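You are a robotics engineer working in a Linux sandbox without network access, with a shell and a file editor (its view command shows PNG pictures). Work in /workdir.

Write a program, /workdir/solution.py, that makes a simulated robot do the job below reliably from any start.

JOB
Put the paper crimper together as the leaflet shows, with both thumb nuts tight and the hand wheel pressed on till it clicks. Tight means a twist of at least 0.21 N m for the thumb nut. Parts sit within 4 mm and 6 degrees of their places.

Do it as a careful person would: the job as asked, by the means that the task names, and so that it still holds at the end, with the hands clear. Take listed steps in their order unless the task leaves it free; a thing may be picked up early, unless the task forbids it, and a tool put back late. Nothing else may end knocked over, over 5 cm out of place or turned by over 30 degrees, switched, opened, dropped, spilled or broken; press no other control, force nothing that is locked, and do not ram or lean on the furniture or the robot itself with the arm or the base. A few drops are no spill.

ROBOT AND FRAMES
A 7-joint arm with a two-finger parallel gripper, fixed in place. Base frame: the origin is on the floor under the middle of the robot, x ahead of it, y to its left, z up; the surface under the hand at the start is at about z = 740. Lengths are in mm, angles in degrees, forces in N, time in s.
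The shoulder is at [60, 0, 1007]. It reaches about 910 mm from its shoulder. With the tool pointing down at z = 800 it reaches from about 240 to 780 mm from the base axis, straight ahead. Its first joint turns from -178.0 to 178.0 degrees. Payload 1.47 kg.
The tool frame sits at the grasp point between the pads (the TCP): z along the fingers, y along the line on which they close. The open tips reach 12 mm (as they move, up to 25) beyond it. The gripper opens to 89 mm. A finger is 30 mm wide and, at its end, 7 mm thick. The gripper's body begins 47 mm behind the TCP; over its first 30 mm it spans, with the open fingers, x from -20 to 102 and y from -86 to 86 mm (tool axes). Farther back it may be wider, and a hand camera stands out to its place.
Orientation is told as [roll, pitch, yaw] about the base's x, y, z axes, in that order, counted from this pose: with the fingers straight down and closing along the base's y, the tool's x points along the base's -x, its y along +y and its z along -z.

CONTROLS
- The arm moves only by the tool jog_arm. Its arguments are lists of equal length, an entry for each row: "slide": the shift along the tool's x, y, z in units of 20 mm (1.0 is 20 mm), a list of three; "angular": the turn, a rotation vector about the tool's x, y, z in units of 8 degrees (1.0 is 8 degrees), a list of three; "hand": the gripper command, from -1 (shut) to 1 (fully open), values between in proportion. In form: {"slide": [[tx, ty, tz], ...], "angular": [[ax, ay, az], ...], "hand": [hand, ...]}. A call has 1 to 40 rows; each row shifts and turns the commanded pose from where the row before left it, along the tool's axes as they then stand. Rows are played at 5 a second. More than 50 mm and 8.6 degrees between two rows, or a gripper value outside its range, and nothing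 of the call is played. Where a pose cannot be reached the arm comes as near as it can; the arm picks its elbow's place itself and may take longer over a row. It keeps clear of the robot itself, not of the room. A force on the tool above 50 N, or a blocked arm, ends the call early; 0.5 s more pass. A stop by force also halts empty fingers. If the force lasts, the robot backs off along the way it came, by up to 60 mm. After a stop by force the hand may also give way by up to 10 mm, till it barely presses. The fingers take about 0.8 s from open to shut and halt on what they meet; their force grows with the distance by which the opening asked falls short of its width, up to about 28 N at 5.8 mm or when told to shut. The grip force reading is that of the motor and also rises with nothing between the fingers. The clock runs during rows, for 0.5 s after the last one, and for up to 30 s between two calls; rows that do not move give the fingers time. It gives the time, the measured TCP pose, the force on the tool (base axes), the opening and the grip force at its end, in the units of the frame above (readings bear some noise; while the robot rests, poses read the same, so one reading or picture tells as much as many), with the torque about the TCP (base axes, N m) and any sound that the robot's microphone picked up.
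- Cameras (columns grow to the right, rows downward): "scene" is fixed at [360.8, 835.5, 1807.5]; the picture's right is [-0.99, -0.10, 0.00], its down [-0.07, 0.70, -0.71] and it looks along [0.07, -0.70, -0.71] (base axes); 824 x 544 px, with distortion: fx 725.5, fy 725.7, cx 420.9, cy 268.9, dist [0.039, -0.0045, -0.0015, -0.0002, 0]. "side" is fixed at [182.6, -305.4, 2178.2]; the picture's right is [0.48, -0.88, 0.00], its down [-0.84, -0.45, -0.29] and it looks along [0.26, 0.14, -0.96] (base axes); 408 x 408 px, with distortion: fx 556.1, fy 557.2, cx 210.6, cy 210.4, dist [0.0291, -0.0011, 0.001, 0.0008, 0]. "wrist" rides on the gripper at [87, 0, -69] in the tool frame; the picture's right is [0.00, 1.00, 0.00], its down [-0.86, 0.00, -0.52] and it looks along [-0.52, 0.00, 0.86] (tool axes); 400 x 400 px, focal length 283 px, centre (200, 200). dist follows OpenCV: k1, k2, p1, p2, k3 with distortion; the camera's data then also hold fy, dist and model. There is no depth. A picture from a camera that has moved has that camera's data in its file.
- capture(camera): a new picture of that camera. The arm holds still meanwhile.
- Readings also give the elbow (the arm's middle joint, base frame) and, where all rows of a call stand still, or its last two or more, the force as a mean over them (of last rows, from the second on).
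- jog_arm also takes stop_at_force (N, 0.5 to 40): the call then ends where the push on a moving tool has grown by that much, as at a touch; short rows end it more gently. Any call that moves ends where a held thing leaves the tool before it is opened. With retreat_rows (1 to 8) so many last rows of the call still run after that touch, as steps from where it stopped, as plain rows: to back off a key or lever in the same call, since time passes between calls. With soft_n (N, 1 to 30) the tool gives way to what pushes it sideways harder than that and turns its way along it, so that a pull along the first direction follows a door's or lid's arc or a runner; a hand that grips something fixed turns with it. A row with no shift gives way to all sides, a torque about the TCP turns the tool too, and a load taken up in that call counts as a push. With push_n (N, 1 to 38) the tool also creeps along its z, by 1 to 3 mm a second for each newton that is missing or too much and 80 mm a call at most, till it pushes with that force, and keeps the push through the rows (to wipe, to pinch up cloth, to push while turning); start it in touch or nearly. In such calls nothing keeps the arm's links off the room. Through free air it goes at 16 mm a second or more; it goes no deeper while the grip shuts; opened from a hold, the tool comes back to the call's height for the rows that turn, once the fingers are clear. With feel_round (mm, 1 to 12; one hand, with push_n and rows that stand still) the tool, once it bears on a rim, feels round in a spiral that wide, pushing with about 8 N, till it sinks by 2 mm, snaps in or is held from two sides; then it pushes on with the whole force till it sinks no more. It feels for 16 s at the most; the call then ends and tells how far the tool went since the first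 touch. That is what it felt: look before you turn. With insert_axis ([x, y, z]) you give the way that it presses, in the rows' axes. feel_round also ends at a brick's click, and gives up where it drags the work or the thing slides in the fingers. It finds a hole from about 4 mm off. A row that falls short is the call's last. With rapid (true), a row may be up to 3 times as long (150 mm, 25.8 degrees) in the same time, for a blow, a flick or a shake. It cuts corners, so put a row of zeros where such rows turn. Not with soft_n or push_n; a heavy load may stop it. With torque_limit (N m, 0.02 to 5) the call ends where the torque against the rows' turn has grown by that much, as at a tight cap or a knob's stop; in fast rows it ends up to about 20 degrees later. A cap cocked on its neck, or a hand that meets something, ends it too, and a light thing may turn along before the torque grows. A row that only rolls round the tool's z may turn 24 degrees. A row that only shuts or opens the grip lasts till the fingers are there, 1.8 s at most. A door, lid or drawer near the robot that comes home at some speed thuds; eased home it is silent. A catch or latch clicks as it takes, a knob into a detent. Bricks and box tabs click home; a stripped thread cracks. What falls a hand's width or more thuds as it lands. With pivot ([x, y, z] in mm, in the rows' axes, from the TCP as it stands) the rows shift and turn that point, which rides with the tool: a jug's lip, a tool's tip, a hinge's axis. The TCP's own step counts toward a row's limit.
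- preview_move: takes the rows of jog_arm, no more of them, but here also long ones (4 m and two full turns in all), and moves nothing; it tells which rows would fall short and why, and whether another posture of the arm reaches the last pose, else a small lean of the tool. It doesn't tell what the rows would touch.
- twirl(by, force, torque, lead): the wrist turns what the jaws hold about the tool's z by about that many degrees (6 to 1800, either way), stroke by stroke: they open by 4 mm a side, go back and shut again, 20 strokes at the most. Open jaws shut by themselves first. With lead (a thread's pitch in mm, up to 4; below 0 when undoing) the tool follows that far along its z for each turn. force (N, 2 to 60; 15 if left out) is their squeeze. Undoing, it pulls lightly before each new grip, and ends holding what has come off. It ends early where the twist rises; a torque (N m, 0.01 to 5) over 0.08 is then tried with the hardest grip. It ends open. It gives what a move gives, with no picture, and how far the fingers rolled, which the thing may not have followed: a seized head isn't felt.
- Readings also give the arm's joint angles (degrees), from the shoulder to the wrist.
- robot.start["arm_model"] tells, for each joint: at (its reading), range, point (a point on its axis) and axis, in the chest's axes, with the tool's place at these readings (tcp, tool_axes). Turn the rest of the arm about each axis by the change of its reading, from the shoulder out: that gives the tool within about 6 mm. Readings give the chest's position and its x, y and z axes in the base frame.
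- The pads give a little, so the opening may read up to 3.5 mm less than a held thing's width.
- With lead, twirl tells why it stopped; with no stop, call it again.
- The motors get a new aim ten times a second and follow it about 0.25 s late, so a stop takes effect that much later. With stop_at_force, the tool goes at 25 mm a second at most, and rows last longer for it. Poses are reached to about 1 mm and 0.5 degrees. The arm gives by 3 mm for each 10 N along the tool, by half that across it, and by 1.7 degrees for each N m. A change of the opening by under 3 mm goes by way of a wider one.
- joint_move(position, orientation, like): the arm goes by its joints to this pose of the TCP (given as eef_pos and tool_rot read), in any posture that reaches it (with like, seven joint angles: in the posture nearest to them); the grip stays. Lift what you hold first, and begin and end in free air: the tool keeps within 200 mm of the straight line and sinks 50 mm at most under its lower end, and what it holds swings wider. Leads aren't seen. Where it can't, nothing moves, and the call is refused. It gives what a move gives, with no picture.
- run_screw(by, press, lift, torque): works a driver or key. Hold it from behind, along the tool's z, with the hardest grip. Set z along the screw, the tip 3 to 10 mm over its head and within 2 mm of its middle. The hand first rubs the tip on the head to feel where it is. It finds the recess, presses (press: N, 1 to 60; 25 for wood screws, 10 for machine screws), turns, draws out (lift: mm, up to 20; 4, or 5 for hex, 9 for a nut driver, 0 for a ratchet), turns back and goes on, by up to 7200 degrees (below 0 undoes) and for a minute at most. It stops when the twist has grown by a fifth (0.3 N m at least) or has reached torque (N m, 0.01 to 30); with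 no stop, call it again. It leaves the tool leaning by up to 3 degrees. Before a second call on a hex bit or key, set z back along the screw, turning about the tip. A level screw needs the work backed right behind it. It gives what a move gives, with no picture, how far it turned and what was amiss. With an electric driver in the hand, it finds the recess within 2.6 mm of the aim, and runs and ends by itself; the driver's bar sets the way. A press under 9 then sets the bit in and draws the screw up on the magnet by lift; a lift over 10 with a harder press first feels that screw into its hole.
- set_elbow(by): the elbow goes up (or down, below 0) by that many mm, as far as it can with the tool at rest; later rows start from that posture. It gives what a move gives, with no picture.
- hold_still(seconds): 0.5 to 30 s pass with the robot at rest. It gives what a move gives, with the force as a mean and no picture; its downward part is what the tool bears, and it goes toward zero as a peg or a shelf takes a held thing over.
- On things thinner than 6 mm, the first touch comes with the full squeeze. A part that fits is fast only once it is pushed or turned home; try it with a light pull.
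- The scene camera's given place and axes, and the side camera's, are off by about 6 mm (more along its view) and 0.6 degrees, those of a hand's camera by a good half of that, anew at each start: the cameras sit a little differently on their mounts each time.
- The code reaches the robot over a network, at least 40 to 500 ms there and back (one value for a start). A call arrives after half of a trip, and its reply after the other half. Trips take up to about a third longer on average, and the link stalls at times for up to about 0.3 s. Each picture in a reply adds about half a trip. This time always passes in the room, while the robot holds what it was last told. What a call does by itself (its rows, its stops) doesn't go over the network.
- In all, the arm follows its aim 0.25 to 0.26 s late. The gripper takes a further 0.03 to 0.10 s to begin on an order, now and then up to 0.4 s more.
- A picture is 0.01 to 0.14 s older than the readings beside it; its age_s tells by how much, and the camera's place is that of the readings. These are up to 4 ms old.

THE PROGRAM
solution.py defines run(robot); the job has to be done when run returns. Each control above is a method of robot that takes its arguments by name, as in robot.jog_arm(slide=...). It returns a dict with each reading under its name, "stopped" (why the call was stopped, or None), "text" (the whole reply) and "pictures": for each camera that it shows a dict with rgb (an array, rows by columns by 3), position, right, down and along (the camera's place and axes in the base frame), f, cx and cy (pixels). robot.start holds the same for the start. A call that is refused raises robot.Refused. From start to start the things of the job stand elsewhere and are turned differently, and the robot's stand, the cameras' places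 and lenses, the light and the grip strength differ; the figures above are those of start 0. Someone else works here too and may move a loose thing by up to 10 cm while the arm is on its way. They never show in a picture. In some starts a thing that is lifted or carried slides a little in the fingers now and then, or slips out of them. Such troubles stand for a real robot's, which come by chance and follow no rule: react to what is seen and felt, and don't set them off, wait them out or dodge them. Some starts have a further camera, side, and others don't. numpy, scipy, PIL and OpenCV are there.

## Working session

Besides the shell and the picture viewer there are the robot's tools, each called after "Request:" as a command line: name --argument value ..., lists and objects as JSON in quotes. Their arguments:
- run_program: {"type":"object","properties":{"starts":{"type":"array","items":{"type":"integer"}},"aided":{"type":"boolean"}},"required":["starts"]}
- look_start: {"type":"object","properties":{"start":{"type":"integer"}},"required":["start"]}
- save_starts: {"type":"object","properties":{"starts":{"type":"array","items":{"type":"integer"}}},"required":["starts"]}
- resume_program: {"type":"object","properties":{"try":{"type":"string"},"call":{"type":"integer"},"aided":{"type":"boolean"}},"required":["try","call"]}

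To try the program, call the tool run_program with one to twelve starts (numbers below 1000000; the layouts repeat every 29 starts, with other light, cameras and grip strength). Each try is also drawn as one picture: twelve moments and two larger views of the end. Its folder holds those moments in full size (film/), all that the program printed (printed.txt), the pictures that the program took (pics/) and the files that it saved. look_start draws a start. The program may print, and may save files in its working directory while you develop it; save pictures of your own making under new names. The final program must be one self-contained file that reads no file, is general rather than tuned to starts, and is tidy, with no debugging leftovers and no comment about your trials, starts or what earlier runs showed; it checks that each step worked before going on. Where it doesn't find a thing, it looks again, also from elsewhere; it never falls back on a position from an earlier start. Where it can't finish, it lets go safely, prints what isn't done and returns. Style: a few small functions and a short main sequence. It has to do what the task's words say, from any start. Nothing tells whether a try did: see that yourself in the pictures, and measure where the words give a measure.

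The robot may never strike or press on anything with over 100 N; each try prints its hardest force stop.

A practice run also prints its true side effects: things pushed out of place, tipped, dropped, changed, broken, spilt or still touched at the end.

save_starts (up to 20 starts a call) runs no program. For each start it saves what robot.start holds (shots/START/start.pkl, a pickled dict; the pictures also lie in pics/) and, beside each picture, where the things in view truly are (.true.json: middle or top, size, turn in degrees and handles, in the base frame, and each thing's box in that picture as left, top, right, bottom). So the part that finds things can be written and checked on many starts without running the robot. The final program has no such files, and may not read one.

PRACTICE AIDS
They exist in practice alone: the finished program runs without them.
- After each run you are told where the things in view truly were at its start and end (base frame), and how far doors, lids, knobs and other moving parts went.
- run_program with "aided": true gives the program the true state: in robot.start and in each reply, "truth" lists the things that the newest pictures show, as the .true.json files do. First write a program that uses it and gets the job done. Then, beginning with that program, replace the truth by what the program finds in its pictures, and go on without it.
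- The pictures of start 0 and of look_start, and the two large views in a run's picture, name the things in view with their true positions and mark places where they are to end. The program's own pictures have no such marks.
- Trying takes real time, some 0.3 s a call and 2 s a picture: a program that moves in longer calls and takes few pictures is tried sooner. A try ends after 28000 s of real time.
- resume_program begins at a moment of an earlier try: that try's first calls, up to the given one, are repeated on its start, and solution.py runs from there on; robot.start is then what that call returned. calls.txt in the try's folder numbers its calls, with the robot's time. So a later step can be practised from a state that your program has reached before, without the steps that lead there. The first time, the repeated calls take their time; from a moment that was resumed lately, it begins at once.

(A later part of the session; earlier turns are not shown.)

```bash
cd /workdir; wc -l src/*.py; cat src/60_work.py
```

```text
  195 src/10_geometry.py
  118 src/20_models.py
  364 src/30_vision.py
  122 src/40_arm.py
  224 src/50_bench.py
  428 src/60_work.py
 1451 total
# ---------------------------------------------------------------- taking parts up and setting them down

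@dataclass
class Grip:
    pose: np.ndarray    # of the tool, in the part's axes
    width: float        # of the part between the pads
    opening: float      # with which the fingers come
    cost: float = 0
    fitting: bool = False


def fitting_grips(step):
    """The grips from straight above with which a part can be fitted."""
    kind = step.kind
    yaws = range(0, 360, {NUT: 30, WHEEL: 360}.get(kind, 180))
    asides = (0, -16, 16) if kind.shape.high[0] > 50 else (0,)
    height = kind.tip + tip_reach(kind.width)
    tools = [(turn(z=yaw) @ shift(step.offset + x, 0, height) @ HOLD, abs(x) / 2) for yaw, x in product(yaws, asides)]
    return [Grip(tool, kind.width, kind.width + spare, cost + SPARE - spare, fitting=True)
            for (tool, cost), spare in product(tools, (SPARE, SPARE / 2))]


def stances(part):
    """Axes through a part's middle with y across two of its faces and z as near upright as may be."""
    sides = [turn(z=yaw) for yaw in range(0, 360, 30 if part.kind is NUT else 90)] + [ON_SIDE, inv(ON_SIDE)]
    for y in [(part.pose @ side)[:3, 1] for side in sides]:
        if abs(y[2]) < .72:
            x = np.cross(y, UP) / norm(y[:2])
            yield pose(part.middle, np.c_[x, y, np.cross(x, y)])


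def outer_faces(part, stance):
    """Points, one to 4 square mm, on the two faces of a part that are outermost along a stance's y."""
    corners = apply(inv(stance), part.corners)
    low, high = corners.min(0) + 1, corners.max(0) - 1
    grid = np.mgrid[low[0]:high[0]:2, low[2]:high[2]:2].reshape(2, -1).T
    faces = [apply(stance, np.insert(grid, 1, y, axis=1)) for y in (low[1], high[1])]
    return [face[part.distance(face) < 0] for face in faces]


def pad_area(face, tool, width):
    x, _, z = apply(inv(tool), face).T
    return 4 * np.sum((np.abs(x) < 15) & (z < tip_reach(width)))


def grips_across(part, skews, leans, backs, depths=(None,), spares=(SPARE, SPARE / 2)):
    """Grips across any two faces of a part, however it lies: past its middle, or at depths under its top."""
    for stance in stances(part):
        corners, faces = apply(inv(stance), part.corners), outer_faces(part, stance)
        top, width = corners[:, 2].max(), np.ptp(corners[:, 1])
        for skew, depth, lean, back in product(skews[:3] if part.kind is NUT else skews, depths, leans, backs):
            span = np.ptp(apply(turn(z=-skew), corners)[:, 1])
            if span < min(width + 17, FULLY_OPEN - SPARE):
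                tool = (stance @ turn(z=skew) @ shift(-back, 0, top - (depth or min(top + 10, 2 * top - 3)))
                        @ turn(y=-lean) @ HOLD @ shift(np.clip(lean / 2, -15, 15), 0, -tip_reach(width)))
                if (area := min(pad_area(face, tool, width) for face in faces)) > 30:
                    cost = abs(lean) / 5 + abs(skew) / 3 + abs(back + 2) / 2 + 20 * abs(tool[2, 1]) + 500 / area
                    for spare in spares:
                        yield Grip(inv(part.pose) @ tool, width, span + spare, cost + SPARE - spare)


def carrying_grips(part):
    """Leaning, askew or at one end, the hand reaches farther and into narrower places."""
    skews = [0] + [s * skew for skew in range(8, 41, 8) for s in SIDES]
    return list(grips_across(part, skews, (0, 10, 17, 25, 35, 44, 52, 59, 63), (-2, 3, 7, -8)))


def pinching_grips(part):
    """With the very tips, the hand gets hold of what sticks out of a nook."""
    backs = np.linspace(-1, 1, 7) * min(part.shape.high[0] + 6, 27)
    return list(grips_across(part, (0, 8, -8), range(-20, 61, 20), backs, (7, 11, 16, 22), (SPARE, SPARE / 2, 4)))


def landing(kind, tool, width):
    """The most upright way in which a part can be set down from a grip, and how far it then has to drop."""
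    for rest in RESTS:
        hand = Thing(hand_shape(round(width)), lying_at(kind, (0, 0), 0, rest) @ tool)
        if hand.height > -9 and abs(hand.pose[2, 1]) < .6:
            break
    return rest, max(2.5 - hand.height, 0)


def onward_grips(part, step):
    """The grips that fit an upright part, or that tip a fallen one by a quarter turn toward upright."""
    if part.upright:
        return fitting_grips(step)
    return [grip for grip in grips_across(part, (0,), (58,), (-3, 0, 3))
            if landing(part.kind, grip.pose, grip.width)[0][2, 2] > part.pose[2, 2] + .5]


def choose_grip(bench, part, grips, least):
    """The grip that leaves the hand most room at the least cost, or None."""
    best, most = None, -np.inf
    for grip in sorted(grips, key=lambda grip: grip.cost):
        if 24 - grip.cost > most:
            tool = part.pose @ grip.pose
            room = bench.room(tool, grip.opening, part)
            merit = 2 * min(room, 12) - grip.cost - abs(heading(tool)) / 60
            if room > least and merit > most and bench.clearance(tool, grip.width, part, laden=False) > 0:
                best, most = grip, merit
    return best


def take(bench, part, grip):
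    """Grips a part, unless a close look shows that it lies otherwise than was thought."""
    arm, expected = bench.arm, part.corners
    arm.open(grip.opening)
    bench.travel(shift(z=LIFT) @ part.pose @ grip.pose)
    if not bench.recheck(part):
        raise Setback(f"the {part.kind.name} is no longer there")
    tool = part.pose @ grip.pose
    if np.abs(part.corners - expected).max() > 6 or bench.room(tool, grip.opening, part) < 0:
        return False
    if norm((arm.tool - tool)[:2, 3]) > 10 or arm.hand == 1:
        arm.open(grip.opening)
        bench.travel(shift(z=LIFT) @ tool)
    arm.move(shift(z=LIFT - 15) @ tool)
    if not (touched := arm.slide(tool[:3, 3] + (0, 0, 1.5), touch=5)):
        arm.move(tool)
    if touched or arm.force[2] > 2:
        bench.caution += 2
        raise Setback(f"the fingers met something beside the {part.kind.name}")
    arm.open(0)
    error = apply(inv(tool), arm.tool[:3, 3])
    bench.held = Thing(part.shape, shift(-error[0], 0, -error[2]) @ inv(grip.pose), part.kind)
    bench.width, bench.origin, bench.caution = arm.opening, tool[:2, 3], 0
    if not grip.width - 4.5 < arm.opening < grip.opening - 1 or grip.fitting and not bench.note_hold():
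        bench.held = None
        arm.open(grip.opening)
        raise Setback(f"the fingers missed the {part.kind.name}")
    bench.loose.remove(part)
    return True


def lift(bench):
    if not (bench.arm.rise(bench.arm.tool[2, 3] + LIFT) and bench.holds):
        raise Setback(f"the {bench.held.kind.name} has not come up")


def find_place(bench, step):
    """A pose on the table for the held part from which the step can go on, and the tool's pose for it."""
    arm, held = bench.arm, bench.held
    rest, drop = landing(held.kind, inv(held.pose), arm.opening)

    def tool_for(part):
        return shift(z=drop) @ part.pose @ inv(held.pose)

    def effort(part):
        joints = arm.posture(tool_for(part))
        return np.inf if joints is None else np.abs(joints - arm.joints).max()

    for xy in bench.free_spots(held):
        parts = [Thing(held.shape, lying_at(held.kind, xy, yaw, rest), held.kind) for yaw in range(0, 360, 20)]
        for part in sorted(parts, key=effort)[:6 if rest is UPRIGHT else None]:
            if bench.room(tool_for(part), arm.opening + SPARE, laden=True) > 8 and (
                    held.kind is not step.kind or choose_grip(bench, part, onward_grips(part, step), 8)):
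                return part, tool_for(part)
    raise Unfinished(f"there is no room to set the {held.kind.name} down")


def let_go(bench, spare, z):
    """Opens the fingers a little and rises to a height."""
    arm, bench.held = bench.arm, None
    if arm.hand == -1:
        arm.open(arm.opening + spare)
    if not arm.rise(z):
        raise Unfinished("the hand is caught")


def set_down(bench, step):
    arm, (part, tool) = bench.arm, find_place(bench, step)
    bench.travel(shift(z=LIFT) @ tool)
    arm.slide(tool[:3, 3] + (0, 0, 15), touch=4)
    if arm.tool[2, 3] < tool[2, 3] + 30:
        arm.slide(tool[:3, 3] - (0, 0, .5), touch=3, stride=2)
    bench.loose.append(part)
    let_go(bench, SPARE, tool[2, 3] + LIFT)


def is_on_edge(part):
    """The bridge plate is too long to be turned off its edge in the fingers."""
    return part.kind is BRIDGE and abs(part.pose[2, 1]) > .45 and part.height < 2


def freeing_moves(bench, part):
    """Twists of a part's top that tip it off its edge, or that take it to where the fingers can get round it."""
    if is_on_edge(part):
        yield np.r_[-25 * part.pose[:2, 2] / norm(part.pose[:2, 2]), 0, 0, 0, 0]
    others, blocked = [thing for thing in bench.things if thing is not part], set()
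    for length, yaw, bearing in product(range(8, 130, 8), (0, -20, 20, -40, 40), range(0, 360, 20)):
        if (yaw, bearing) not in blocked:
            move = np.r_[length * turn(z=bearing)[:3, 0], 0, 0, yaw]
            moved = Thing(part.shape, pose(part.top + (0, 0, 3)) @ twist(move) @ pose(-part.top) @ part.pose)
            if any(gap(moved, thing, 2) < 0 for thing in others):
                blocked.add((yaw, bearing))
            elif any(bench.room(shift(z=-3) @ moved.pose @ grip.pose, grip.opening, part) > 4
                     for grip in grips_across(moved, (0,), (0, 25), (0,), (9, None), (SPARE / 2,))):
                yield move


def nudge(bench, part):
    """Presses the shut finger tips lightly on a part that they cannot grip, and drags it along."""
    arm, top, bench.caution = bench.arm, pose(part.top), 0
    tools = [turn(z=yaw) @ shift(x, y, tip_reach(0)) @ HOLD
             for x, y, yaw in product((0, -8, 8), (0, -5, 5), range(0, 360, 30))]
    tools = [tool for tool in tools if bench.room(top @ tool, 0, part) > 2]
    for move in freeing_moves(bench, part) if tools else ():
        for tool in tools:
            if all(bench.room(top @ twist(move * share) @ tool, 0, part) > 2 for share in (1, .75, .5, .25)):
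                arm.open(0)
                bench.travel(shift(z=LIFT) @ top @ tool)
                bench.loose.remove(part)
                if arm.slide((top @ tool)[:3, 3] - (0, 0, 11), touch=2):
                    path = [twist(move * share) @ tool for share in np.linspace(0, 1, 21)]
                    arm.jog([untwist(inv(a) @ b) for a, b in pairwise(path)], push_n=4)
                return


def next_grip(bench, step, parts):
    """A part and a grip to go on with, or else one to bring it near or to move a neighbour away with."""
    beside = [other for other in bench.loose if other not in parts and any(gap(other, part) < 20 for part in parts)]
    choices = [*product([part for part in parts if part.kind is step.kind], [partial(onward_grips, step=step)]),
               *product([part for part in parts + beside if part.height < 8], [carrying_grips]),
               *product(parts, [pinching_grips])]
    for least, (part, grips) in product((3, 0), choices):
        if grip := choose_grip(bench, part, grips(part), least + bench.caution):
            return part, grip
    return parts[0], None


def fetch(bench, step):
    """Clears the frame of what has fallen on it, and ends with the step's part in a grip for fitting."""
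    for _ in range(12):
        parts = sorted((part for part in bench.loose if part.kind is step.kind), key=lambda part: norm(part.middle))
        if not (parts := list(filter(bench.on_frame, bench.loose)) or parts):
            raise Setback(f"no {step.kind.name} is to be seen")
        part, grip = (parts[0], None) if is_on_edge(parts[0]) else next_grip(bench, step, parts)
        if grip is None:
            nudge(bench, part)
            break
        if take(bench, part, grip):
            if grip.fitting:
                return
            lift(bench)
            set_down(bench, step)
    raise Setback(f"the {step.kind.name} could not be gripped")


# ---------------------------------------------------------------- fitting parts

TWISTS = 4 * [.32] + 2 * [.26]      # N m for a nut, call by call; less at last, should the pads slip on it
PITCH = .8
OVER_FRAME = TABLE + 155


def put_in(bench, step):
    """Brings the held part over its seat and lowers it in, feeling for the way if it catches."""
    arm = bench.arm
    seats = [bench.frame @ step.seat @ turn(z=yaw) for yaw in range(0, 360, step.kind.symmetry)]
    seat = min(seats, key=lambda seat: abs(heading(seat @ inv(bench.held.pose))))

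    def tool_at(height):
        return shift(z=height) @ seat @ inv(bench.held.pose)

    def is_in():
        return arm.tool[2, 3] < tool_at(step.short + 4.2)[2, 3]

    lift(bench)
    bench.travel(tool_at(128 - step.seat[2, 3]))
    bench.check_hold()
    arm.move(tool_at(step.entry + 8))
    arm.move(tool_at(step.entry + 2))
    bench.check_hold()
    arm.move(tool_at(step.entry - 3))
    if arm.force[2] < 4:
        arm.slide(tool_at(step.short - 1.5)[:3, 3], touch=6)
    if bench.holds and not is_in():
        arm.rise(arm.tool[2, 3] + 3)
        arm.jog(np.zeros((3, 6)), push_n=8, feel_round=4)
    if not (bench.holds and is_in()):
        raise Setback(f"the {step.kind.name} does not go in")


def screw_on(bench, step):
    arm, seat = bench.arm, bench.frame @ step.seat
    if not sits_in(bench.in_hand(arm.tool)[0], shift(z=5) @ seat):
        put_in(bench, step)
    home, bench.held = seat @ inv(bench.held.pose), None
    if not any(arm.twirl(torque, PITCH * (arm.tool[2, 3] > home[2, 3] - 1)) for torque in TWISTS):
        raise Unfinished("a thumb nut does not get tight")


def press_on(bench, step):
    """Pushes the wheel along the shaft till it clicks, and draws the roller back to the middle."""
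    arm, seat = bench.arm, bench.frame @ step.seat

    def move_to(out):
        arm.move(seat @ shift(x=out) @ inv(bench.held.pose))
        return abs(arm.force @ seat[:3, 0])

    lift(bench)
    bench.travel(seat @ shift(step.entry + 20, 0, 25) @ inv(bench.held.pose))
    bench.check_hold()
    move_to(step.entry + 8)
    bench.check_hold()
    for out in range(step.entry + 4, -24, -2):
        push = move_to(out)
        if (clicked := "snap" in arm.reading["text"]) or push > 20:
            break
    if not clicked:
        move_to(step.entry + 8)
        raise Setback("the hand wheel does not click")
    move_to(0)


def sits_in(part, seat):
    """Whether a part is within 3.5 mm and 6 degrees of a seat."""
    twins = (part.pose @ turn(z=yaw) for yaw in range(0, 360, 3 if part.kind is NUT else part.kind.symmetry))
    angle = min(norm(untwist(inv(seat) @ T)[3:]) for T in twins)
    return angle < 6 and norm(part.middle - apply(seat, part.shape.middle)) < 3.5


def is_seated(bench, step):
    """Looks at a seat from two sides, and tells if the part is in it."""
    kind, seat, views = step.kind, bench.frame @ step.seat, [bench.look()]
    y = apply(step.seat, kind.shape.middle)[1]
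    side = y if abs(y) > 20 else -apply(inv(bench.frame), views[0].camera[:3, 3])[1]
    views.append(bench.look_from(bench.frame @ turn(z=np.copysign(90, side)) @ shift(abs(y) + 20, 0, 150) @ HOLD))
    yaws = (0, 10, 20) if kind is NUT else (0,)
    part = best_part(views, kind, [fit(views, kind.shape, seat @ turn(z=yaw), IN_SEAT) for yaw in yaws])
    return part.score > .45 and sits_in(part, seat)


# ---------------------------------------------------------------- the job

@dataclass(eq=False)
class Step:
    kind: Kind
    fit: object         # how it is done
    seat: np.ndarray    # the part's pose in the frame's axes
    entry: int          # how far short of its seat the part first meets a narrow fit
    short: float = 0    # how far short of its seat the hand stops
    offset: float = 0   # where the part is held along its x, so that the hand clears the frame


STEPS = [*(Step(BLOCK, put_in, shift(0, s * 50, 18), 69, short=7) for s in SIDES),
         Step(DRIVE, put_in, shift(z=26.6) @ turn(z=90), 19),
         *(Step(BLOCK, put_in, shift(0, s * 50, 46), 41) for s in SIDES),
         Step(ROLLER, put_in, shift(z=54.6) @ turn(z=90), 19),
         *(Step(GUIDE, put_in, shift(s * 43, 0, 44), 9, offset=s * 5) for s in SIDES),
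         Step(BRIDGE, put_in, shift(z=75) @ turn(z=90), 20),
         *(Step(NUT, screw_on, shift(*stud, 95), 12, short=6) for stud in STUDS),
         Step(WHEEL, press_on, shift(0, -81, 22.6) @ turn(z=-90), 14, offset=6)]


def free_hand(bench, step):
    """Rises from wherever the hand is and sets down what it holds; it lets go of what is stuck."""
    if bench.holds and bench.arm.rise(OVER_FRAME):
        set_down(bench, step)
    else:
        let_go(bench, 9, OVER_FRAME)


def recover(bench, step, is_fast):
    """Frees the hand and looks for what has moved or fallen; tells if the step's part sits in its seat after all."""
    near, seat = bench.arm.tool[:2, 3], bench.frame @ step.seat
    guesses = [shift(z=z) @ seat for z in (0, 6, 14, 24)]
    way = [] if bench.origin is None else np.linspace(bench.origin, near, 2, endpoint=False)
    free_hand(bench, step)
    bench.inspect(near, step.kind, guesses)
    bench.survey(near)
    for xy in (bench.frame[:2, 3], *way, *(rest.middle[:2] for rest in bench.rest)):
        if step.kind in bench.missing():
            bench.inspect(xy, step.kind, guesses)
    seated = [part for part in bench.loose if is_fast and part.kind is step.kind and sits_in(part, seat)]
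    bench.loose = [part for part in bench.loose if part not in seated]
    return bool(seated)


def carry_out(bench, step):
    """Does one step, and after a setback begins it again."""
    trouble, is_fast = None, step.fit is put_in
    for _ in range(14):
        try:
            if not (trouble and recover(bench, step, is_fast)):
                fetch(bench, step)
                step.fit(bench, step)
                is_fast = True
                let_go(bench, 9, OVER_FRAME)
                if not is_seated(bench, step):
                    raise Setback(f"the {step.kind.name} is not in its place")
            bench.fitted[step] = Thing(step.kind.shape, bench.frame @ step.seat, step.kind)
            return
        except Setback as setback:
            trouble = setback
    raise Unfinished(trouble)


def review(bench, bridge):
    """A last look at the paper guides, which come off easily; to put one back, the bridge plate has to go."""
    for step in [step for step in bench.fitted if step.kind is GUIDE]:
        guide = bench.fitted.pop(step)
        if is_seated(bench, step):
            bench.fitted[step] = guide
    if GUIDE in bench.missing():
        bench.loose.append(bench.fitted.pop(bridge))


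def steps_left(bench):
    return [step for step in STEPS if step not in bench.fitted]


def run(robot):
    bench, step = Bench(robot), STEPS[0]
    try:
        bench.explore()
        for _ in range(len(STEPS) + 6):
            for step in steps_left(bench)[:1]:
                carry_out(bench, step)
                if step.kind is BRIDGE:
                    review(bench, step)
    except Exception as trouble:
        print(f"Stopped: {trouble}.")
    with suppress(Setback, Unfinished, robot.Refused):
        free_hand(bench, step)
        bench.travel(looking_down(500, 0))
    left = ", ".join(step.kind.name for step in steps_left(bench))
    print(f"Not fitted: {left}." if left else "The paper crimper is put together.")
```

```bash
cd /workdir; cat src/40_arm.py src/50_bench.py
```

```text
# ---------------------------------------------------------------- the arm

def camera_pose(picture):
    axes = np.transpose([picture["right"], picture["down"], picture["along"]])
    return pose(picture["position"], Rotation.from_matrix(axes).as_matrix())


class Arm:
    """The arm's joints, its plain moves, its fingers and its camera."""

    def __init__(self, robot):
        self.robot, self.reading = robot, robot.start
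        model, chest = robot.start["arm_model"], robot.start["chest position"]
        self.zero, self.ranges = np.array(model["at"]), np.transpose(model["range"]).astype(float)
        self.pivots, self.axes = np.add(model["point"], chest), np.array(model["axis"])
        self.home = pose(np.add(model["tcp"], chest), np.transpose(model["tool_axes"]))
        self.ranges[0, [3, 5]] = 30, 5     # the elbow and the wrist stay a little bent
        self.aim, self.hand, self.mount, self.knocks = self.tool, 1., CAMERA_MOUNT, 0
        self.camera_offset = (camera_pose(robot.start["pictures"]["wrist"]) - self.tool @ CAMERA_MOUNT)[:3, 3]

    @property
    def tool(self):
        tilt = Rotation.from_euler("xyz", self.reading["tool_rot"], degrees=True).as_matrix()
        return pose(self.reading["eef_pos"], tilt) @ FINGERS_DOWN

    @property
    def joints(self):
        return np.array(self.reading["joint angles"])

    @property
    def opening(self):
        return self.reading["gripper_width"]

    @property
    def force(self):
        return np.array(self.reading["force"])

    def chain(self, joints):
        """The tool's pose and the joints' pivots and axes at these joint angles."""
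        turns = Rotation.from_rotvec(self.axes * (joints - self.zero)[:, None], degrees=True).as_matrix()
        T, pivots, axes = np.eye(4), [], []
        for R, pivot, axis in zip(turns, self.pivots, self.axes):
            pivots.append(apply(T, pivot))
            axes.append(T[:3, :3] @ axis)
            T = T @ pose(pivot - R @ pivot, R)
        return T @ self.home, np.array(pivots), np.array(axes)

    def posture(self, T):
        """The joint angles that put the tool at T with the elbow up, or None."""
        bearing = heading(np.c_[T[:2, 3] - self.pivots[0, :2]])
        joints = np.array([bearing, 15, 0, 100, 0, 70, bearing - heading(T)])
        for _ in range(25):
            at, pivots, axes = self.chain(joints)
            error = np.r_[T[:3, 3] - at[:3, 3], 200 * Rotation.from_matrix(T[:3, :3] @ at[:3, :3].T).as_rotvec()]
            if norm(error) < .2:
                joints[6] = (joints[6] + 180) % 360 - 180
                return joints if np.all((joints > self.ranges[0] + 3) & (joints < self.ranges[1] - 3)) else None
            rates = np.c_[np.cross(axes, at[:3, 3] - pivots), 200 * axes].T * [1, 1, 0, 1, 1, 1, 1]
            step = np.degrees(rates.T @ np.linalg.solve(rates @ rates.T + 25 * np.eye(6), error))
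            joints += step * min(1, 25 / np.abs(step).max())
        return None

    def move(self, T):
        """Goes by the joints to T, a long way in several legs: exact, but blind to touches."""
        goal = self.posture(T)
        if goal is None:
            raise Setback("a place is out of the arm's reach")
        for joints in np.linspace(self.joints, goal, int(np.abs(goal - self.joints).max() / 100) + 2)[1:-1]:
            self.go(self.chain(joints)[0], joints)
        self.go(T, goal)

    def go(self, T, joints):
        angles = Rotation.from_matrix((T @ FINGERS_DOWN)[:3, :3]).as_euler("xyz", degrees=True)
        try:
            self.reading = self.robot.joint_move(position=T[:3, 3].tolist(), orientation=angles.tolist(),
                                                 like=joints.tolist())
        except self.robot.Refused as refusal:
            raise Setback(str(refusal)) from None
        self.aim = T
        if self.reading["stopped"]:
            self.aim = self.tool
            self.knocks += "left the tool" not in self.reading["stopped"]
            raise (Unfinished if self.knocks > 1 else Setback)(self.reading["stopped"])

    def jog(self, rows, **options):
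        """Plays rows of shift (mm) and turn (degrees) along the tool's axes; tells if it was stopped."""
        rows = np.array(rows, float)
        self.reading = self.robot.jog_arm(slide=(rows[:, :3] / 20).tolist(), angular=(rows[:, 3:] / 8).tolist(),
                                          hand=[self.hand] * len(rows), **options)
        for row in rows:
            self.aim = self.aim @ twist(row)
        if self.reading["stopped"] or "push_n" in options:
            self.aim = self.tool
        return bool(self.reading["stopped"])

    def slide(self, position, touch, stride=4):
        """Takes the tool straight to a position; tells if a touch (N) or a lost part stopped it on the way."""
        way = apply(inv(self.aim), position)
        count = int(np.clip(np.ceil(norm(way) / stride), 1, 40))
        return self.jog([[*way / count, 0, 0, 0]] * count, stop_at_force=touch)

    def rise(self, z):
        """Takes the tool straight up to a height; tells if it got there."""
        return z < self.tool[2, 3] or not self.slide([*self.tool[:2, 3], z], 15, stride=10)

    def open(self, width):
        self.hand = float(np.clip(2 * width / FULLY_OPEN - 1, -1, 1))
        if self.jog(np.zeros((1, 6))):
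            self.jog(np.zeros((1, 6)))

    def twirl(self, torque, lead):
        """Screws on what the fingers hold, for a minute at most; tells if the torque was reached."""
        self.reading = self.robot.twirl(by=1080, force=15, torque=torque, lead=lead)
        self.aim, self.hand = self.tool, 2 * self.opening / FULLY_OPEN - 1
        return "torque asked for" in self.reading["text"]

    def look(self, screens=()):
        picture = self.robot.capture(camera="wrist")["pictures"]["wrist"]
        tool = pose(-self.camera_offset) @ camera_pose(picture) @ inv(CAMERA_MOUNT)
        return View(picture, tool, self.mount, self.opening, screens)


# ---------------------------------------------------------------- the bench

HOLD = turn(x=180)      # fingers down, the camera toward +x
LIFT = 55               # the hand comes and goes this far over a part, clear of whatever else lies about
SPARE = 14              # the fingers open this much wider than a part
SURE = .6               # likeness from which a part counts as seen


def looking_down(x, y, height=430):
    return shift(x, y, TABLE + height) @ HOLD @ turn(z=90) @ inv(CAMERA_MOUNT)


def roller_rest(parts):
    """Where the rest stands under the rollers; beside a single roller it may be on either side."""
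    places = [part.pose @ shift(0, s * 32, -part.height) for part in parts if part.height > 4 for s in SIDES]
    shared = [a for a, b in combinations(places, 2) if norm((a - b)[:3, 3]) < 12]
    return [Thing(ROLLER_REST, T) for T in shared or places]


class Bench:
    """What is known to be on the table, and the arm's ways round it."""

    def __init__(self, robot):
        self.arm, self.surveys = Arm(robot), 0
        self.frame = self.wall = None
        self.held = self.gripped = None      # in the tool's axes: the part, and how it looked when it was gripped
        self.width = self.origin = None      # the opening at which it was gripped, and where
        self.caution = 0                     # the further room that a grip needs after the fingers met something
        self.fixed, self.rest, self.loose = [], [], []
        self.fitted = {}                     # the parts in their seats, by step

    @property
    def things(self):
        return [*self.fixed, *self.rest, *self.loose, *self.fitted.values()]

    @property
    def holds(self):
        return self.held is not None and abs(self.arm.opening - self.width) < 2.5

    def in_hand(self, tool):
        return [Thing(self.held.shape, tool @ self.held.pose, self.held.kind)] if self.held else []

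    def movers(self, tool, opening, laden=True):
        return [Thing(hand_shape(round(opening)), tool)] + (self.in_hand(tool) if laden else [])

    def clearance(self, tool, opening, without=None, laden=True):
        """How far the hand and what it holds stay from the things."""
        return min([gap(mover, thing, 14) for mover in self.movers(tool, opening, laden)
                    for thing in self.things if thing is not without], default=14)

    def forearm_clearance(self, joints):
        forearm = np.linspace(*self.arm.chain(joints)[1][[3, 5]], 6)
        return min([thing.distance(forearm).min() - 58 for thing in self.fixed], default=14)

    def room(self, tool, opening, without=None, laden=False):
        """The least clearance on the way down to this pose; below 0 if the hand cannot be there."""
        if self.movers(tool, opening)[0].height < 1.5 or self.clearance(tool, opening, without, laden) < 0:
            return -1
        postures = [self.arm.posture(shift(z=z) @ tool) for z in (0, LIFT)]
        if any(joints is None for joints in postures) or np.abs(postures[0] - postures[1]).max() > 45:
            return -1
        stretch = .7 * (min(joints[3] for joints in postures) - 28)
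        return min(stretch, *map(self.forearm_clearance, postures),
                   *(self.clearance(shift(z=z) @ tool, opening, without, laden) for z in (0, LIFT / 2, LIFT)))

    def headroom(self, joints):
        """The clearance of the whole arm, which is to keep high over the table too."""
        tool, opening = self.arm.chain(joints)[0], self.arm.opening
        lowest = min(mover.height for mover in self.movers(tool, opening))
        return min(self.clearance(tool, opening), self.forearm_clearance(joints), lowest - 38)

    def is_clear(self, postures):
        margin = min(12, self.headroom(postures[0]) - 2, max(self.headroom(postures[-1]) - 2, 1))
        for a, b in pairwise(postures):
            count = int(np.abs((b - a) * [1, 1, 1, 1, .5, .6, .25]).max() / 1.5) + 3
            if any(self.headroom(joints) < margin for joints in np.linspace(a, b, count)[1:]):
                return False
        return True

    def travel(self, goal):
        """Takes the tool to the goal by the lowest route that is clear."""
        start = self.arm.tool
        for rise, inward in product((0, 30, 60, 100, 150, 210), (0, .4)):
            level = max(start[2, 3], goal[2, 3]) + rise
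            raised = [pose(np.r_[-inward * T[:2, 3] / norm(T[:2, 3]), 1] * (level - T[2, 3])) @ T
                      for T in (start, goal)]
            for over in ([], raised[:1], raised[1:], raised) if rise == 0 else (raised[:1], raised[1:], raised):
                postures = [self.arm.posture(T) for T in (*over, goal)]
                if all(joints is not None for joints in postures) and self.is_clear([self.arm.joints, *postures]):
                    for T in (*over, goal):
                        self.arm.move(T)
                    return
        raise Setback("the arm has no clear way")

    def look(self):
        return self.arm.look([*self.fixed, *self.fitted.values()])

    def look_from(self, tool):
        self.travel(tool)
        return self.look()

    def explore(self):
        """Finds the frame, the leaflets and the wall, learns how the camera sits, and finds the parts."""
        for y in (0, 150, -150):
            frame = find_frame(view := self.look_from(looking_down(605, y)))
            if frame is not None and support([view], FRAME, frame) > .25:
                break
        else:
            raise Unfinished("the frame is not to be seen")
        high = [self.look_from(looking_down(605, frame[1, 3] + y)) for y in (240, 60, -120, -290)]
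        close = [self.look_from(frame @ turn(z=yaw) @ shift(10, 0, 165) @ HOLD) for yaw in (-90, 0, 90)]
        self.arm.mount, self.frame = calibrate([view] + high + close, frame, rough_errors(close, frame))
        if support(close, FRAME, self.frame) < .45:
            raise Unfinished("the frame does not look as it should")
        self.wall = find_wall(high[-1], self.frame)
        leaflet = find_leaflet(high, self.frame[:3, 3] + (165, 0, 0))
        other = find_leaflet(high[:2], leaflet[:3, 3] + (0, 570, 0))
        self.fixed = [Thing(FRAME, self.frame), Thing(WALL, shift(0, self.wall, TABLE)), Thing(LEAFLET, leaflet)]
        self.fixed += [Thing(LEAFLET, other)] if support(high[:1], LEAFLET, other) > .4 else []
        for view in high:
            view.screens += self.fixed
            self.note_parts([view])
        self.survey(self.frame[:2, 3])
        self.rest = roller_rest(self.loose)

    def on_frame(self, part):
        return np.abs(apply(inv(self.frame), part.middle)[:2]).max() < 72

    def missing(self):
        """The kinds of which not every part is accounted for."""
        known = [thing.kind for thing in (*self.things, self.held) if thing]
        return [kind for kind in KINDS if known.count(kind) < kind.count]

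    def note(self, part):
        """Adds a part that is missing, if it is seen well and where nothing else is."""
        if part and part.score > SURE and part.kind in self.missing() and all(gap(part, t) > -2 for t in self.loose):
            self.loose.append(part)

    def note_parts(self, views):
        """Adds the missing parts that the views show on the table."""
        view = views[0]
        v, u = np.indices(view.rgb.shape[:2])
        x, y, _ = view.on_level(np.c_[u.ravel(), v.ravel()], TABLE).T.reshape(3, *u.shape)
        free = (x > 200) & (x < 1000) & (y > self.wall)
        for thing in view.screens + self.loose:
            free &= ~view.silhouette(thing, 2)
        for part in sorted(find_parts(views, self.missing(), free, self.surveys > 0), key=lambda part: -part.score):
            self.note(part)

    def look_over(self, xy, height=360):
        """Looks straight down on a place, or from as near to that as the arm can."""
        if self.arm.hand < 1:
            self.arm.open(FULLY_OPEN)
        xy = np.clip(xy, (400, self.wall + 130), (740, 450))
        tools = [looking_down(*xy * share, height + z) for share, z in product((1, .95, .9, .8), (0, 30, 60, 100))]
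        return self.look_from(next((tool for tool in tools if self.arm.posture(tool) is not None), tools[0]))

    def survey(self, near):
        """Looks over the table from one place after another, each time from others, till no part is missing."""
        places = np.array(list(product((720, 490), self.frame[1, 3] + np.array([-270, -50, 170]))))
        for xy in places[np.argsort(norm(places - near, axis=1))] + 30 * np.sin(np.array([2, 3.7]) * self.surveys):
            known = list(self.loose)
            with suppress(Setback):
                if self.missing():
                    self.note_parts([self.look_over(xy)])
                for part in [part for part in self.loose if part not in known and not part.upright]:
                    self.inspect(part.middle[:2])
        self.surveys += 1

    def inspect(self, xy, kind=None, guesses=()):
        """Looks round a place from several sides and notes anew what lies there, a part of this kind in any way."""
        views = [self.look_over(xy)]
        for yaw in np.array([150, -90, 30, 90, -150, -30]) + 7 * self.surveys:
            with suppress(Setback):
                if len(views) < 4:
                    views.append(self.look_from(shift(*xy, TABLE + 170) @ turn(z=yaw) @ shift(55) @ HOLD))
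        self.loose = [part for part in self.loose
                      if norm(part.middle[:2] - xy) > 110 or likeness(views, part.shape, part.pose) > SURE]
        self.note_parts(views)
        if kind in self.missing() and len(views) > 1:
            self.note(find_stray(views, kind, odd_spot(views, kind.shape, xy, self.things), guesses))

    def recheck(self, part):
        """Looks at a part from close by and corrects its pose; tells if it is there."""
        view, kind = self.look(), part.kind
        if view.shows(part.corners).mean() < .5:
            view = self.look_over(part.middle[:2], 260)
        rests = () if kind.raised else (None, *kind.fallen)     # one picture does not tell a roller's height
        seen = part_on_table([view], kind, part.middle[:2], 20, rests, part.pose)
        if seen.score < (.45 if norm(seen.middle - part.middle) < 3 else SURE - .1 * bool(kind.raised)):
            return False
        twins = [seen.pose @ turn(z=yaw) for yaw in range(0, 360, min(kind.symmetry, 180))]
        part.pose = right_way_round(view, kind, min(twins, key=lambda T: norm(untwist(inv(part.pose) @ T)[3:])))
        return True

    def seen_in_hand(self, view, T, spread=IN_FINGERS):
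        part = self.held
        T = fit([view], part.shape, view.tool @ T, spread, view.tool, (3, 2, 1.5, 1.5))
        return Thing(part.shape, inv(view.tool) @ T, part.kind, likeness([view], part.shape, T))

    def note_hold(self):
        """Looks at the part just gripped and notes how it sits; tells if that is as it was meant."""
        view, meant = self.arm.look(), self.held
        self.held = self.seen_in_hand(view, meant.pose, JUST_GRIPPED)
        self.gripped = self.seen_in_hand(view, self.held.pose)
        return self.gripped.score > .35 and np.abs(self.held.corners - meant.corners).max() < 3

    def check_hold(self):
        """It is a setback if the part no longer sits as it did when it was gripped."""
        view, before = self.arm.look(), self.gripped
        now = max((self.seen_in_hand(view, shift(z=z) @ before.pose) for z in range(0, 13, 2)), key=lambda p: p.score)
        sunk, moved = (now.middle - before.middle)[2], np.abs(now.corners - before.corners).max()
        if not self.holds or now.score < .65 * before.score or sunk > 1.3 or moved > 1.2 + now.shape.high[0] / 40:
            raise Setback(f"the {now.kind.name} has slid in the fingers")

    def free_spots(self, part):
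        """Places on the table in easy reach with room round them for the part, the nearest first."""
        spots = np.array(list(product(range(380, 700, 25), np.arange(self.wall + 110, self.frame[1, 3] + 200, 25))))
        space = np.min([thing.distance(np.insert(spots, 2, TABLE + 8, axis=1)) for thing in self.things], axis=0)
        reach = norm(spots - self.arm.pivots[0, :2], axis=1)
        spots = spots[(space > norm(part.shape.high[:2]) + 25) & (reach > 340) & (reach < 680)]
        return spots[np.argsort(norm(spots - self.arm.tool[:2, 3], axis=1))]
```

```bash
cd /workdir; cat src/10_geometry.py src/20_models.py
```

```text
"""Puts the paper crimper together, step by step as its leaflet shows.

Things are found by fitting their outlines to pictures of the hand camera.
A pose is a 4 x 4 matrix in the base frame; lengths are in mm, angles in degrees.
"""
from contextlib import suppress
from dataclasses import dataclass
from functools import cache, cached_property, partial
from itertools import combinations, pairwise, product

import cv2
import numpy as np
from scipy.spatial import ConvexHull
from scipy.spatial.transform import Rotation

inv, norm = np.linalg.inv, np.linalg.norm

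TABLE = 740


class Setback(Exception):
    """Something went amiss that another attempt may mend."""


class Unfinished(Exception):
    """The job cannot be carried on."""


# ---------------------------------------------------------------- poses

def pose(position=(0, 0, 0), rotation=np.eye(3)):
    T = np.eye(4)
    T[:3, :3], T[:3, 3] = rotation, position
    return T


def shift(x=0, y=0, z=0):
    return pose((x, y, z))


def turn(x=0, y=0, z=0):
    return pose(rotation=Rotation.from_rotvec([x, y, z], degrees=True).as_matrix())


def twist(v):
    return shift(*v[:3]) @ turn(*v[3:])


def untwist(T):
    return np.r_[T[:3, 3], Rotation.from_matrix(T[:3, :3]).as_rotvec(degrees=True)]


def apply(T, points):
    return np.asarray(points, float) @ T[:3, :3].T + T[:3, 3]


def heading(T):
    return np.degrees(np.arctan2(T[1, 0], T[0, 0]))


# ---------------------------------------------------------------- shapes

def box(x0, x1, y0, y1, z0, z1):
    return np.array(list(product((x0, x1), (y0, y1), (z0, z1))), float)


def prism(outline, start, end, axis):
    return np.array([np.insert(np.array(p, float), axis, t) for t in (start, end) for p in outline])


def polygon(radius, corners, centre=(0, 0)):
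    a = (np.arange(corners) + .5) * 2 * np.pi / corners
    return centre + radius * np.c_[np.cos(a), np.sin(a)]


def edge_samples(solid, spacing):
    """Rows of point, tangent and the two face normals along the edges of a convex solid."""
    hull = ConvexHull(solid)
    for face, side in product(range(len(hull.simplices)), range(3)):
        other = hull.neighbors[face, side]
        a, b = hull.equations[face, :3], hull.equations[other, :3]
        if other > face and a @ b < .9999:
            p, q = solid[np.delete(hull.simplices[face], side)]
            count = max(1, round(norm(q - p) / spacing))
            for t in (np.arange(count) + .5) / count:
                yield p + t * (q - p), (q - p) / norm(q - p), a, b


def ring_samples(centre, radius, normal):
    """The same rows round the mouth of a hole in a face."""
    normal = np.array(normal, float)
    for c, s in polygon(1, 16):
        out = c * np.roll(normal, 1) + s * np.roll(normal, 2)
        yield centre + radius * out, np.cross(normal, out), normal, normal


class Shape:
    """A union of convex solids; with a spacing, it also knows the edges that pictures show."""

    def __init__(self, solids, colour=None, spacing=None, holes=()):
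        self.solids, self.colour = solids, colour
        self.corners = np.vstack(solids)
        self.low, self.high = self.corners.min(0), self.corners.max(0)
        self.middle = (self.low + self.high) / 2
        self.faces = [np.unique(ConvexHull(s).equations.round(5), axis=0) for s in solids]
        if spacing:
            self.add_edges(spacing, holes)
            grid = np.array(list(product(*np.linspace(self.low, self.high, 9)[1:-1].T)))
            self.core = grid[self.distance(grid) < 0]

    def add_edges(self, spacing, holes):
        edges = np.array([row for s in self.solids for row in edge_samples(s, spacing)])
        point, tangent, a, b = edges.transpose(1, 0, 2)
        solid = sum((self.distance(point + .1 * (c * a + s * np.cross(tangent, a))) < 0) * 1
                    for c, s in polygon(1, 16))
        sharp = (a * b).sum(1) < .8
        real = np.where(sharp, (solid != 8) & (solid < 15), solid < 10)
        rings = np.array([row for hole in holes for row in ring_samples(*hole)]).reshape(-1, 4, 3)
        self.edges = np.vstack([edges[real], rings])
        self.sharp = np.r_[sharp[real], np.ones(len(rings), bool)]

    @cached_property
    def skeleton(self):
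        """The corners, and points along the edges."""
        spacing = max(5, norm(self.high - self.low) / 60)
        return np.vstack([self.corners, *(row[0] for s in self.solids for row in edge_samples(s, spacing))])

    def distance(self, points):
        """A lower bound of each point's distance from the shape, below 0 inside."""
        return np.min([(points @ f[:, :3].T + f[:, 3]).max(1) for f in self.faces], axis=0)

    def hides(self, points, eye, margin=-.05):
        """Which of the points the shape, grown by the margin, hides from the eye."""
        hidden = np.zeros(len(points), bool)
        for f in self.faces:
            rate = (eye - points) @ f[:, :3].T + 1e-9
            cross = (margin - points @ f[:, :3].T - f[:, 3]) / rate
            hidden |= np.where(rate > 0, cross, 1).min(1) > np.where(rate < 0, cross, 0).max(1) + 3e-4
        return hidden

    def seen_from(self, eye):
        """Points and tangents of the edges that the eye sees, and which of them are outline."""
        point, tangent, a, b = self.edges.transpose(1, 0, 2)
        front_a, front_b = (((eye - point) * n).sum(1) > 0 for n in (a, b))
        seen = np.flatnonzero(np.where(self.sharp, front_a | front_b, front_a ^ front_b))
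        seen = seen[~self.hides(point[seen], eye)]
        return point[seen], tangent[seen], (front_a ^ front_b)[seen]


@dataclass(eq=False)
class Thing:
    shape: Shape
    pose: np.ndarray
    kind: object = None
    score: float = 0

    @property
    def middle(self):
        return apply(self.pose, self.shape.middle)

    @property
    def corners(self):
        return apply(self.pose, self.shape.corners)

    @property
    def top(self):
        corners = self.corners
        return corners[corners[:, 2] > corners[:, 2].max() - 2].mean(0)

    @property
    def height(self):
        """Of its lowest point over the table."""
        return self.corners[:, 2].min() - TABLE

    @property
    def upright(self):
        return self.pose[2, 2] > .997

    def distance(self, points):
        return self.shape.distance(apply(inv(self.pose), points))


def gap(a, b, enough=30):
    """About the distance between two things, as long as it is less than enough."""
    least = enough
    for one, other in ((a, b), (b, a)):
        low, high, T = one.shape.low - enough, one.shape.high + enough, inv(one.pose) @ other.pose
        corners = apply(T, other.shape.corners)
        if (corners.min(0) > high).any() or (corners.max(0) < low).any():
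            return enough
        points = apply(T, other.shape.skeleton)
        least = one.shape.distance(points[((points > low) & (points < high)).all(1)]).min(initial=least)
    return least


# ---------------------------------------------------------------- the kit
# A part's origin is under its middle, and the fingers close along its y.
# The frame's origin is on the table; the paper runs along its x, the rollers lie along its y.

SIDES = (1, -1)
UP = (0, 0, 1)
STUDS = [(-21, 50), (21, -50)]


def frame_shape():
    solids, screws = [box(-69.7, 69.7, -74.6, 74.6, 0, 10.2)], []
    for s, t in product(SIDES, SIDES):
        post = [(t * 10.2, 10.2), (t * 29.8, 10.2), (t * 29.8, 86.9), (t * 12, 86.9), (t * 10.2, 84.5)]
        solids += [prism(post, s * 44.3, s * 55.8, 1), prism(polygon(2.8, 12, (s * 43, t * 13)), 44, 52.6, 2)]
        screws.append(((t * 59, s * 65, 12.2), 3.7, UP))
    for s, stud in zip(SIDES, STUDS):
        solids += [box(-10.2, 10.2, s * 44.3, s * 55.8, 10.2, 18), box(s * 35.3, s * 50.7, -20.6, 20.6, 10.2, 44),
                   prism(polygon(3, 12, stud), 86.9, 107, 2)]
    return Shape(solids, "green", 3, screws)


def block_shape():
    solids = [box(-4.4, 4.4, -9.1, 9.1, 0, 18.5)]
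    for s in SIDES:
        solids.append(prism([(s * 4.4, 0), (s * 9.4, 0), (s * 9.4, 28), (s * 6.5, 28), (s * 4.4, 24.7)], -9.1, 9.1, 1))
        solids += [box(s * 9.4, s * 13.95, t * 6.8, t * 9.1, 0, 28) for t in SIDES]
    return Shape(solids, "brass", 1.3)


def roller_shape(colour, long_end):
    body, shaft = polygon(13.9, 24, (0, 14)), polygon(4, 16, (0, 14))
    return Shape([prism(body, -39, 39, 0), prism(shaft, -long_end, 61.5, 0)], colour, 2)


def guide_shape():
    lips = [box(-22, 22, s * 24.3, s * 27.8, 0, 16) for s in SIDES]
    return Shape([box(-22, 22, -24.3, 24.3, 0, 8.1)] + lips, "grey", 2, [((0, s * 13, 8.1), 3.4, UP) for s in SIDES])


def bridge_shape():
    tabs = [box(s * 45, s * 55, -8.8, 8.8, 0, 12) for s in SIDES]
    holes = [((y, -x, 20), 3.35, UP) for x, y in STUDS]
    return Shape([box(-60, 60, -29.1, 29.1, 12, 20)] + tabs, "green", 2.5, holes)


def nut_shape():
    disc, boss = prism(polygon(13.8, 12), 5, 15.2, 2), prism(polygon(7.5, 12), 0, 5, 2)
    return Shape([disc, boss], "black", 2, [((0, 0, 15.2), 3.4, UP), ((0, 0, 0), 3.4, (0, 0, -1))])


def wheel_shape():
    """Its hole is in the face toward -x."""
    return Shape([prism(polygon(19.1, 8, (0, 18)), -12.4, 12.4, 0)], "red", 1.5)


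UPRIGHT, ON_SIDE, ON_END, UPSIDE_DOWN = turn(), turn(x=90), turn(y=90), turn(x=180)
RESTS = [UPRIGHT, ON_SIDE, inv(ON_SIDE), ON_END, inv(ON_END), UPSIDE_DOWN]


@dataclass(eq=False)
class Kind:
    name: str
    shape: Shape
    count: int
    symmetry: int           # it looks the same when turned by this much about its z
    width: float            # between the pads
    tip: float              # height of the finger tips over its underside, when held
    raised: float = 0       # height of its underside over the table, as it is laid out
    fallen: tuple = ON_SIDE, ON_END, UPSIDE_DOWN    # the other ways in which it can lie


BLOCK = Kind("bearing block", block_shape(), 4, 180, 18, 14)
DRIVE = Kind("drive roller", roller_shape("red", 82), 1, 360, 27, 6, raised=7, fallen=(UPRIGHT,))
ROLLER = Kind("top roller", roller_shape("cream", 61.5), 1, 180, 27, 6, raised=7, fallen=(UPRIGHT,))
GUIDE = Kind("paper guide", guide_shape(), 2, 180, 56, 2.5)
BRIDGE = Kind("bridge plate", bridge_shape(), 1, 180, 58, 8, fallen=(turn(x=30.6), ON_SIDE, ON_END, UPSIDE_DOWN))
NUT = Kind("thumb nut", nut_shape(), 2, 30, 27, 2.5, fallen=(ON_SIDE, UPSIDE_DOWN))
WHEEL = Kind("hand wheel", wheel_shape(), 1, 180, 36, 7, fallen=(ON_END,))
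KINDS = [DRIVE, ROLLER, BRIDGE, WHEEL, BLOCK, NUT, GUIDE]

FRAME = frame_shape()
SHAFT_END = Shape([prism(polygon(4, 16, (0, 14)), -82, -65, 0)], spacing=1)
LEAFLET = Shape([prism([(2, 0), (0, 4), (146, 266), (200, 0)], -210, 210, 1)], spacing=8)
ROLLER_REST = Shape([box(-58, 58, -48, 48, 0, 5)] + [box(s * 42, s * 54, -52, 52, 0, 24) for s in SIDES], "brass")
WALL = Shape([box(0, 1200, -100, 0, 0, 900)])


# ---------------------------------------------------------------- the hand

FULLY_OPEN = 88.9
FINGERS_DOWN = turn(y=180)
CAMERA_MOUNT = pose((86.8, 0, -69), Rotation.from_euler("xz", [-31.15, 90], degrees=True).as_matrix())


def tip_reach(opening):
    """How far the finger tips stand beyond the TCP; they swing on links 55 mm long."""
    return np.sqrt(55 ** 2 - (opening / 2 - 9) ** 2) - 30


@cache
def finger_shape(opening):
    y, z = opening / 2, tip_reach(opening)
    return Shape([part for s in SIDES for part in (box(-15, 15, s * y, s * (y + 7), z - 37, z),
                                                   box(-8, 8, s * (y + 7), s * (y + 12), z - 40, z - 14),
                                                   box(-17, 17, s * (y + 3), s * (y + 20), z - 56, z - 37),
                                                   box(-17, 17, s * (y + 3), s * (y + 40), z - 72, z - 50))])


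@cache
def hand_shape(opening):
    y, z, wide = opening / 2 + 7, tip_reach(opening), max(opening / 2 + 42, 60)
    backs = [prism([(s * y, z), (s * (y + 12), z - 37), (s * y, z - 37)], -15, 15, 0) for s in SIDES]
    body = [box(-20, 20, -wide, wide, -77, -47), box(-38, 38, -55, 55, -150, -77), box(-68, -38, -30, 30, -135, -77),
            prism(polygon(46, 12), -290, -150, 2)]
    camera = [box(68, 104, -18, 18, -88, -47), box(38, 80, -9, 9, -135, -80)]
    return Shape(finger_shape(opening).solids + backs + body + camera)
```

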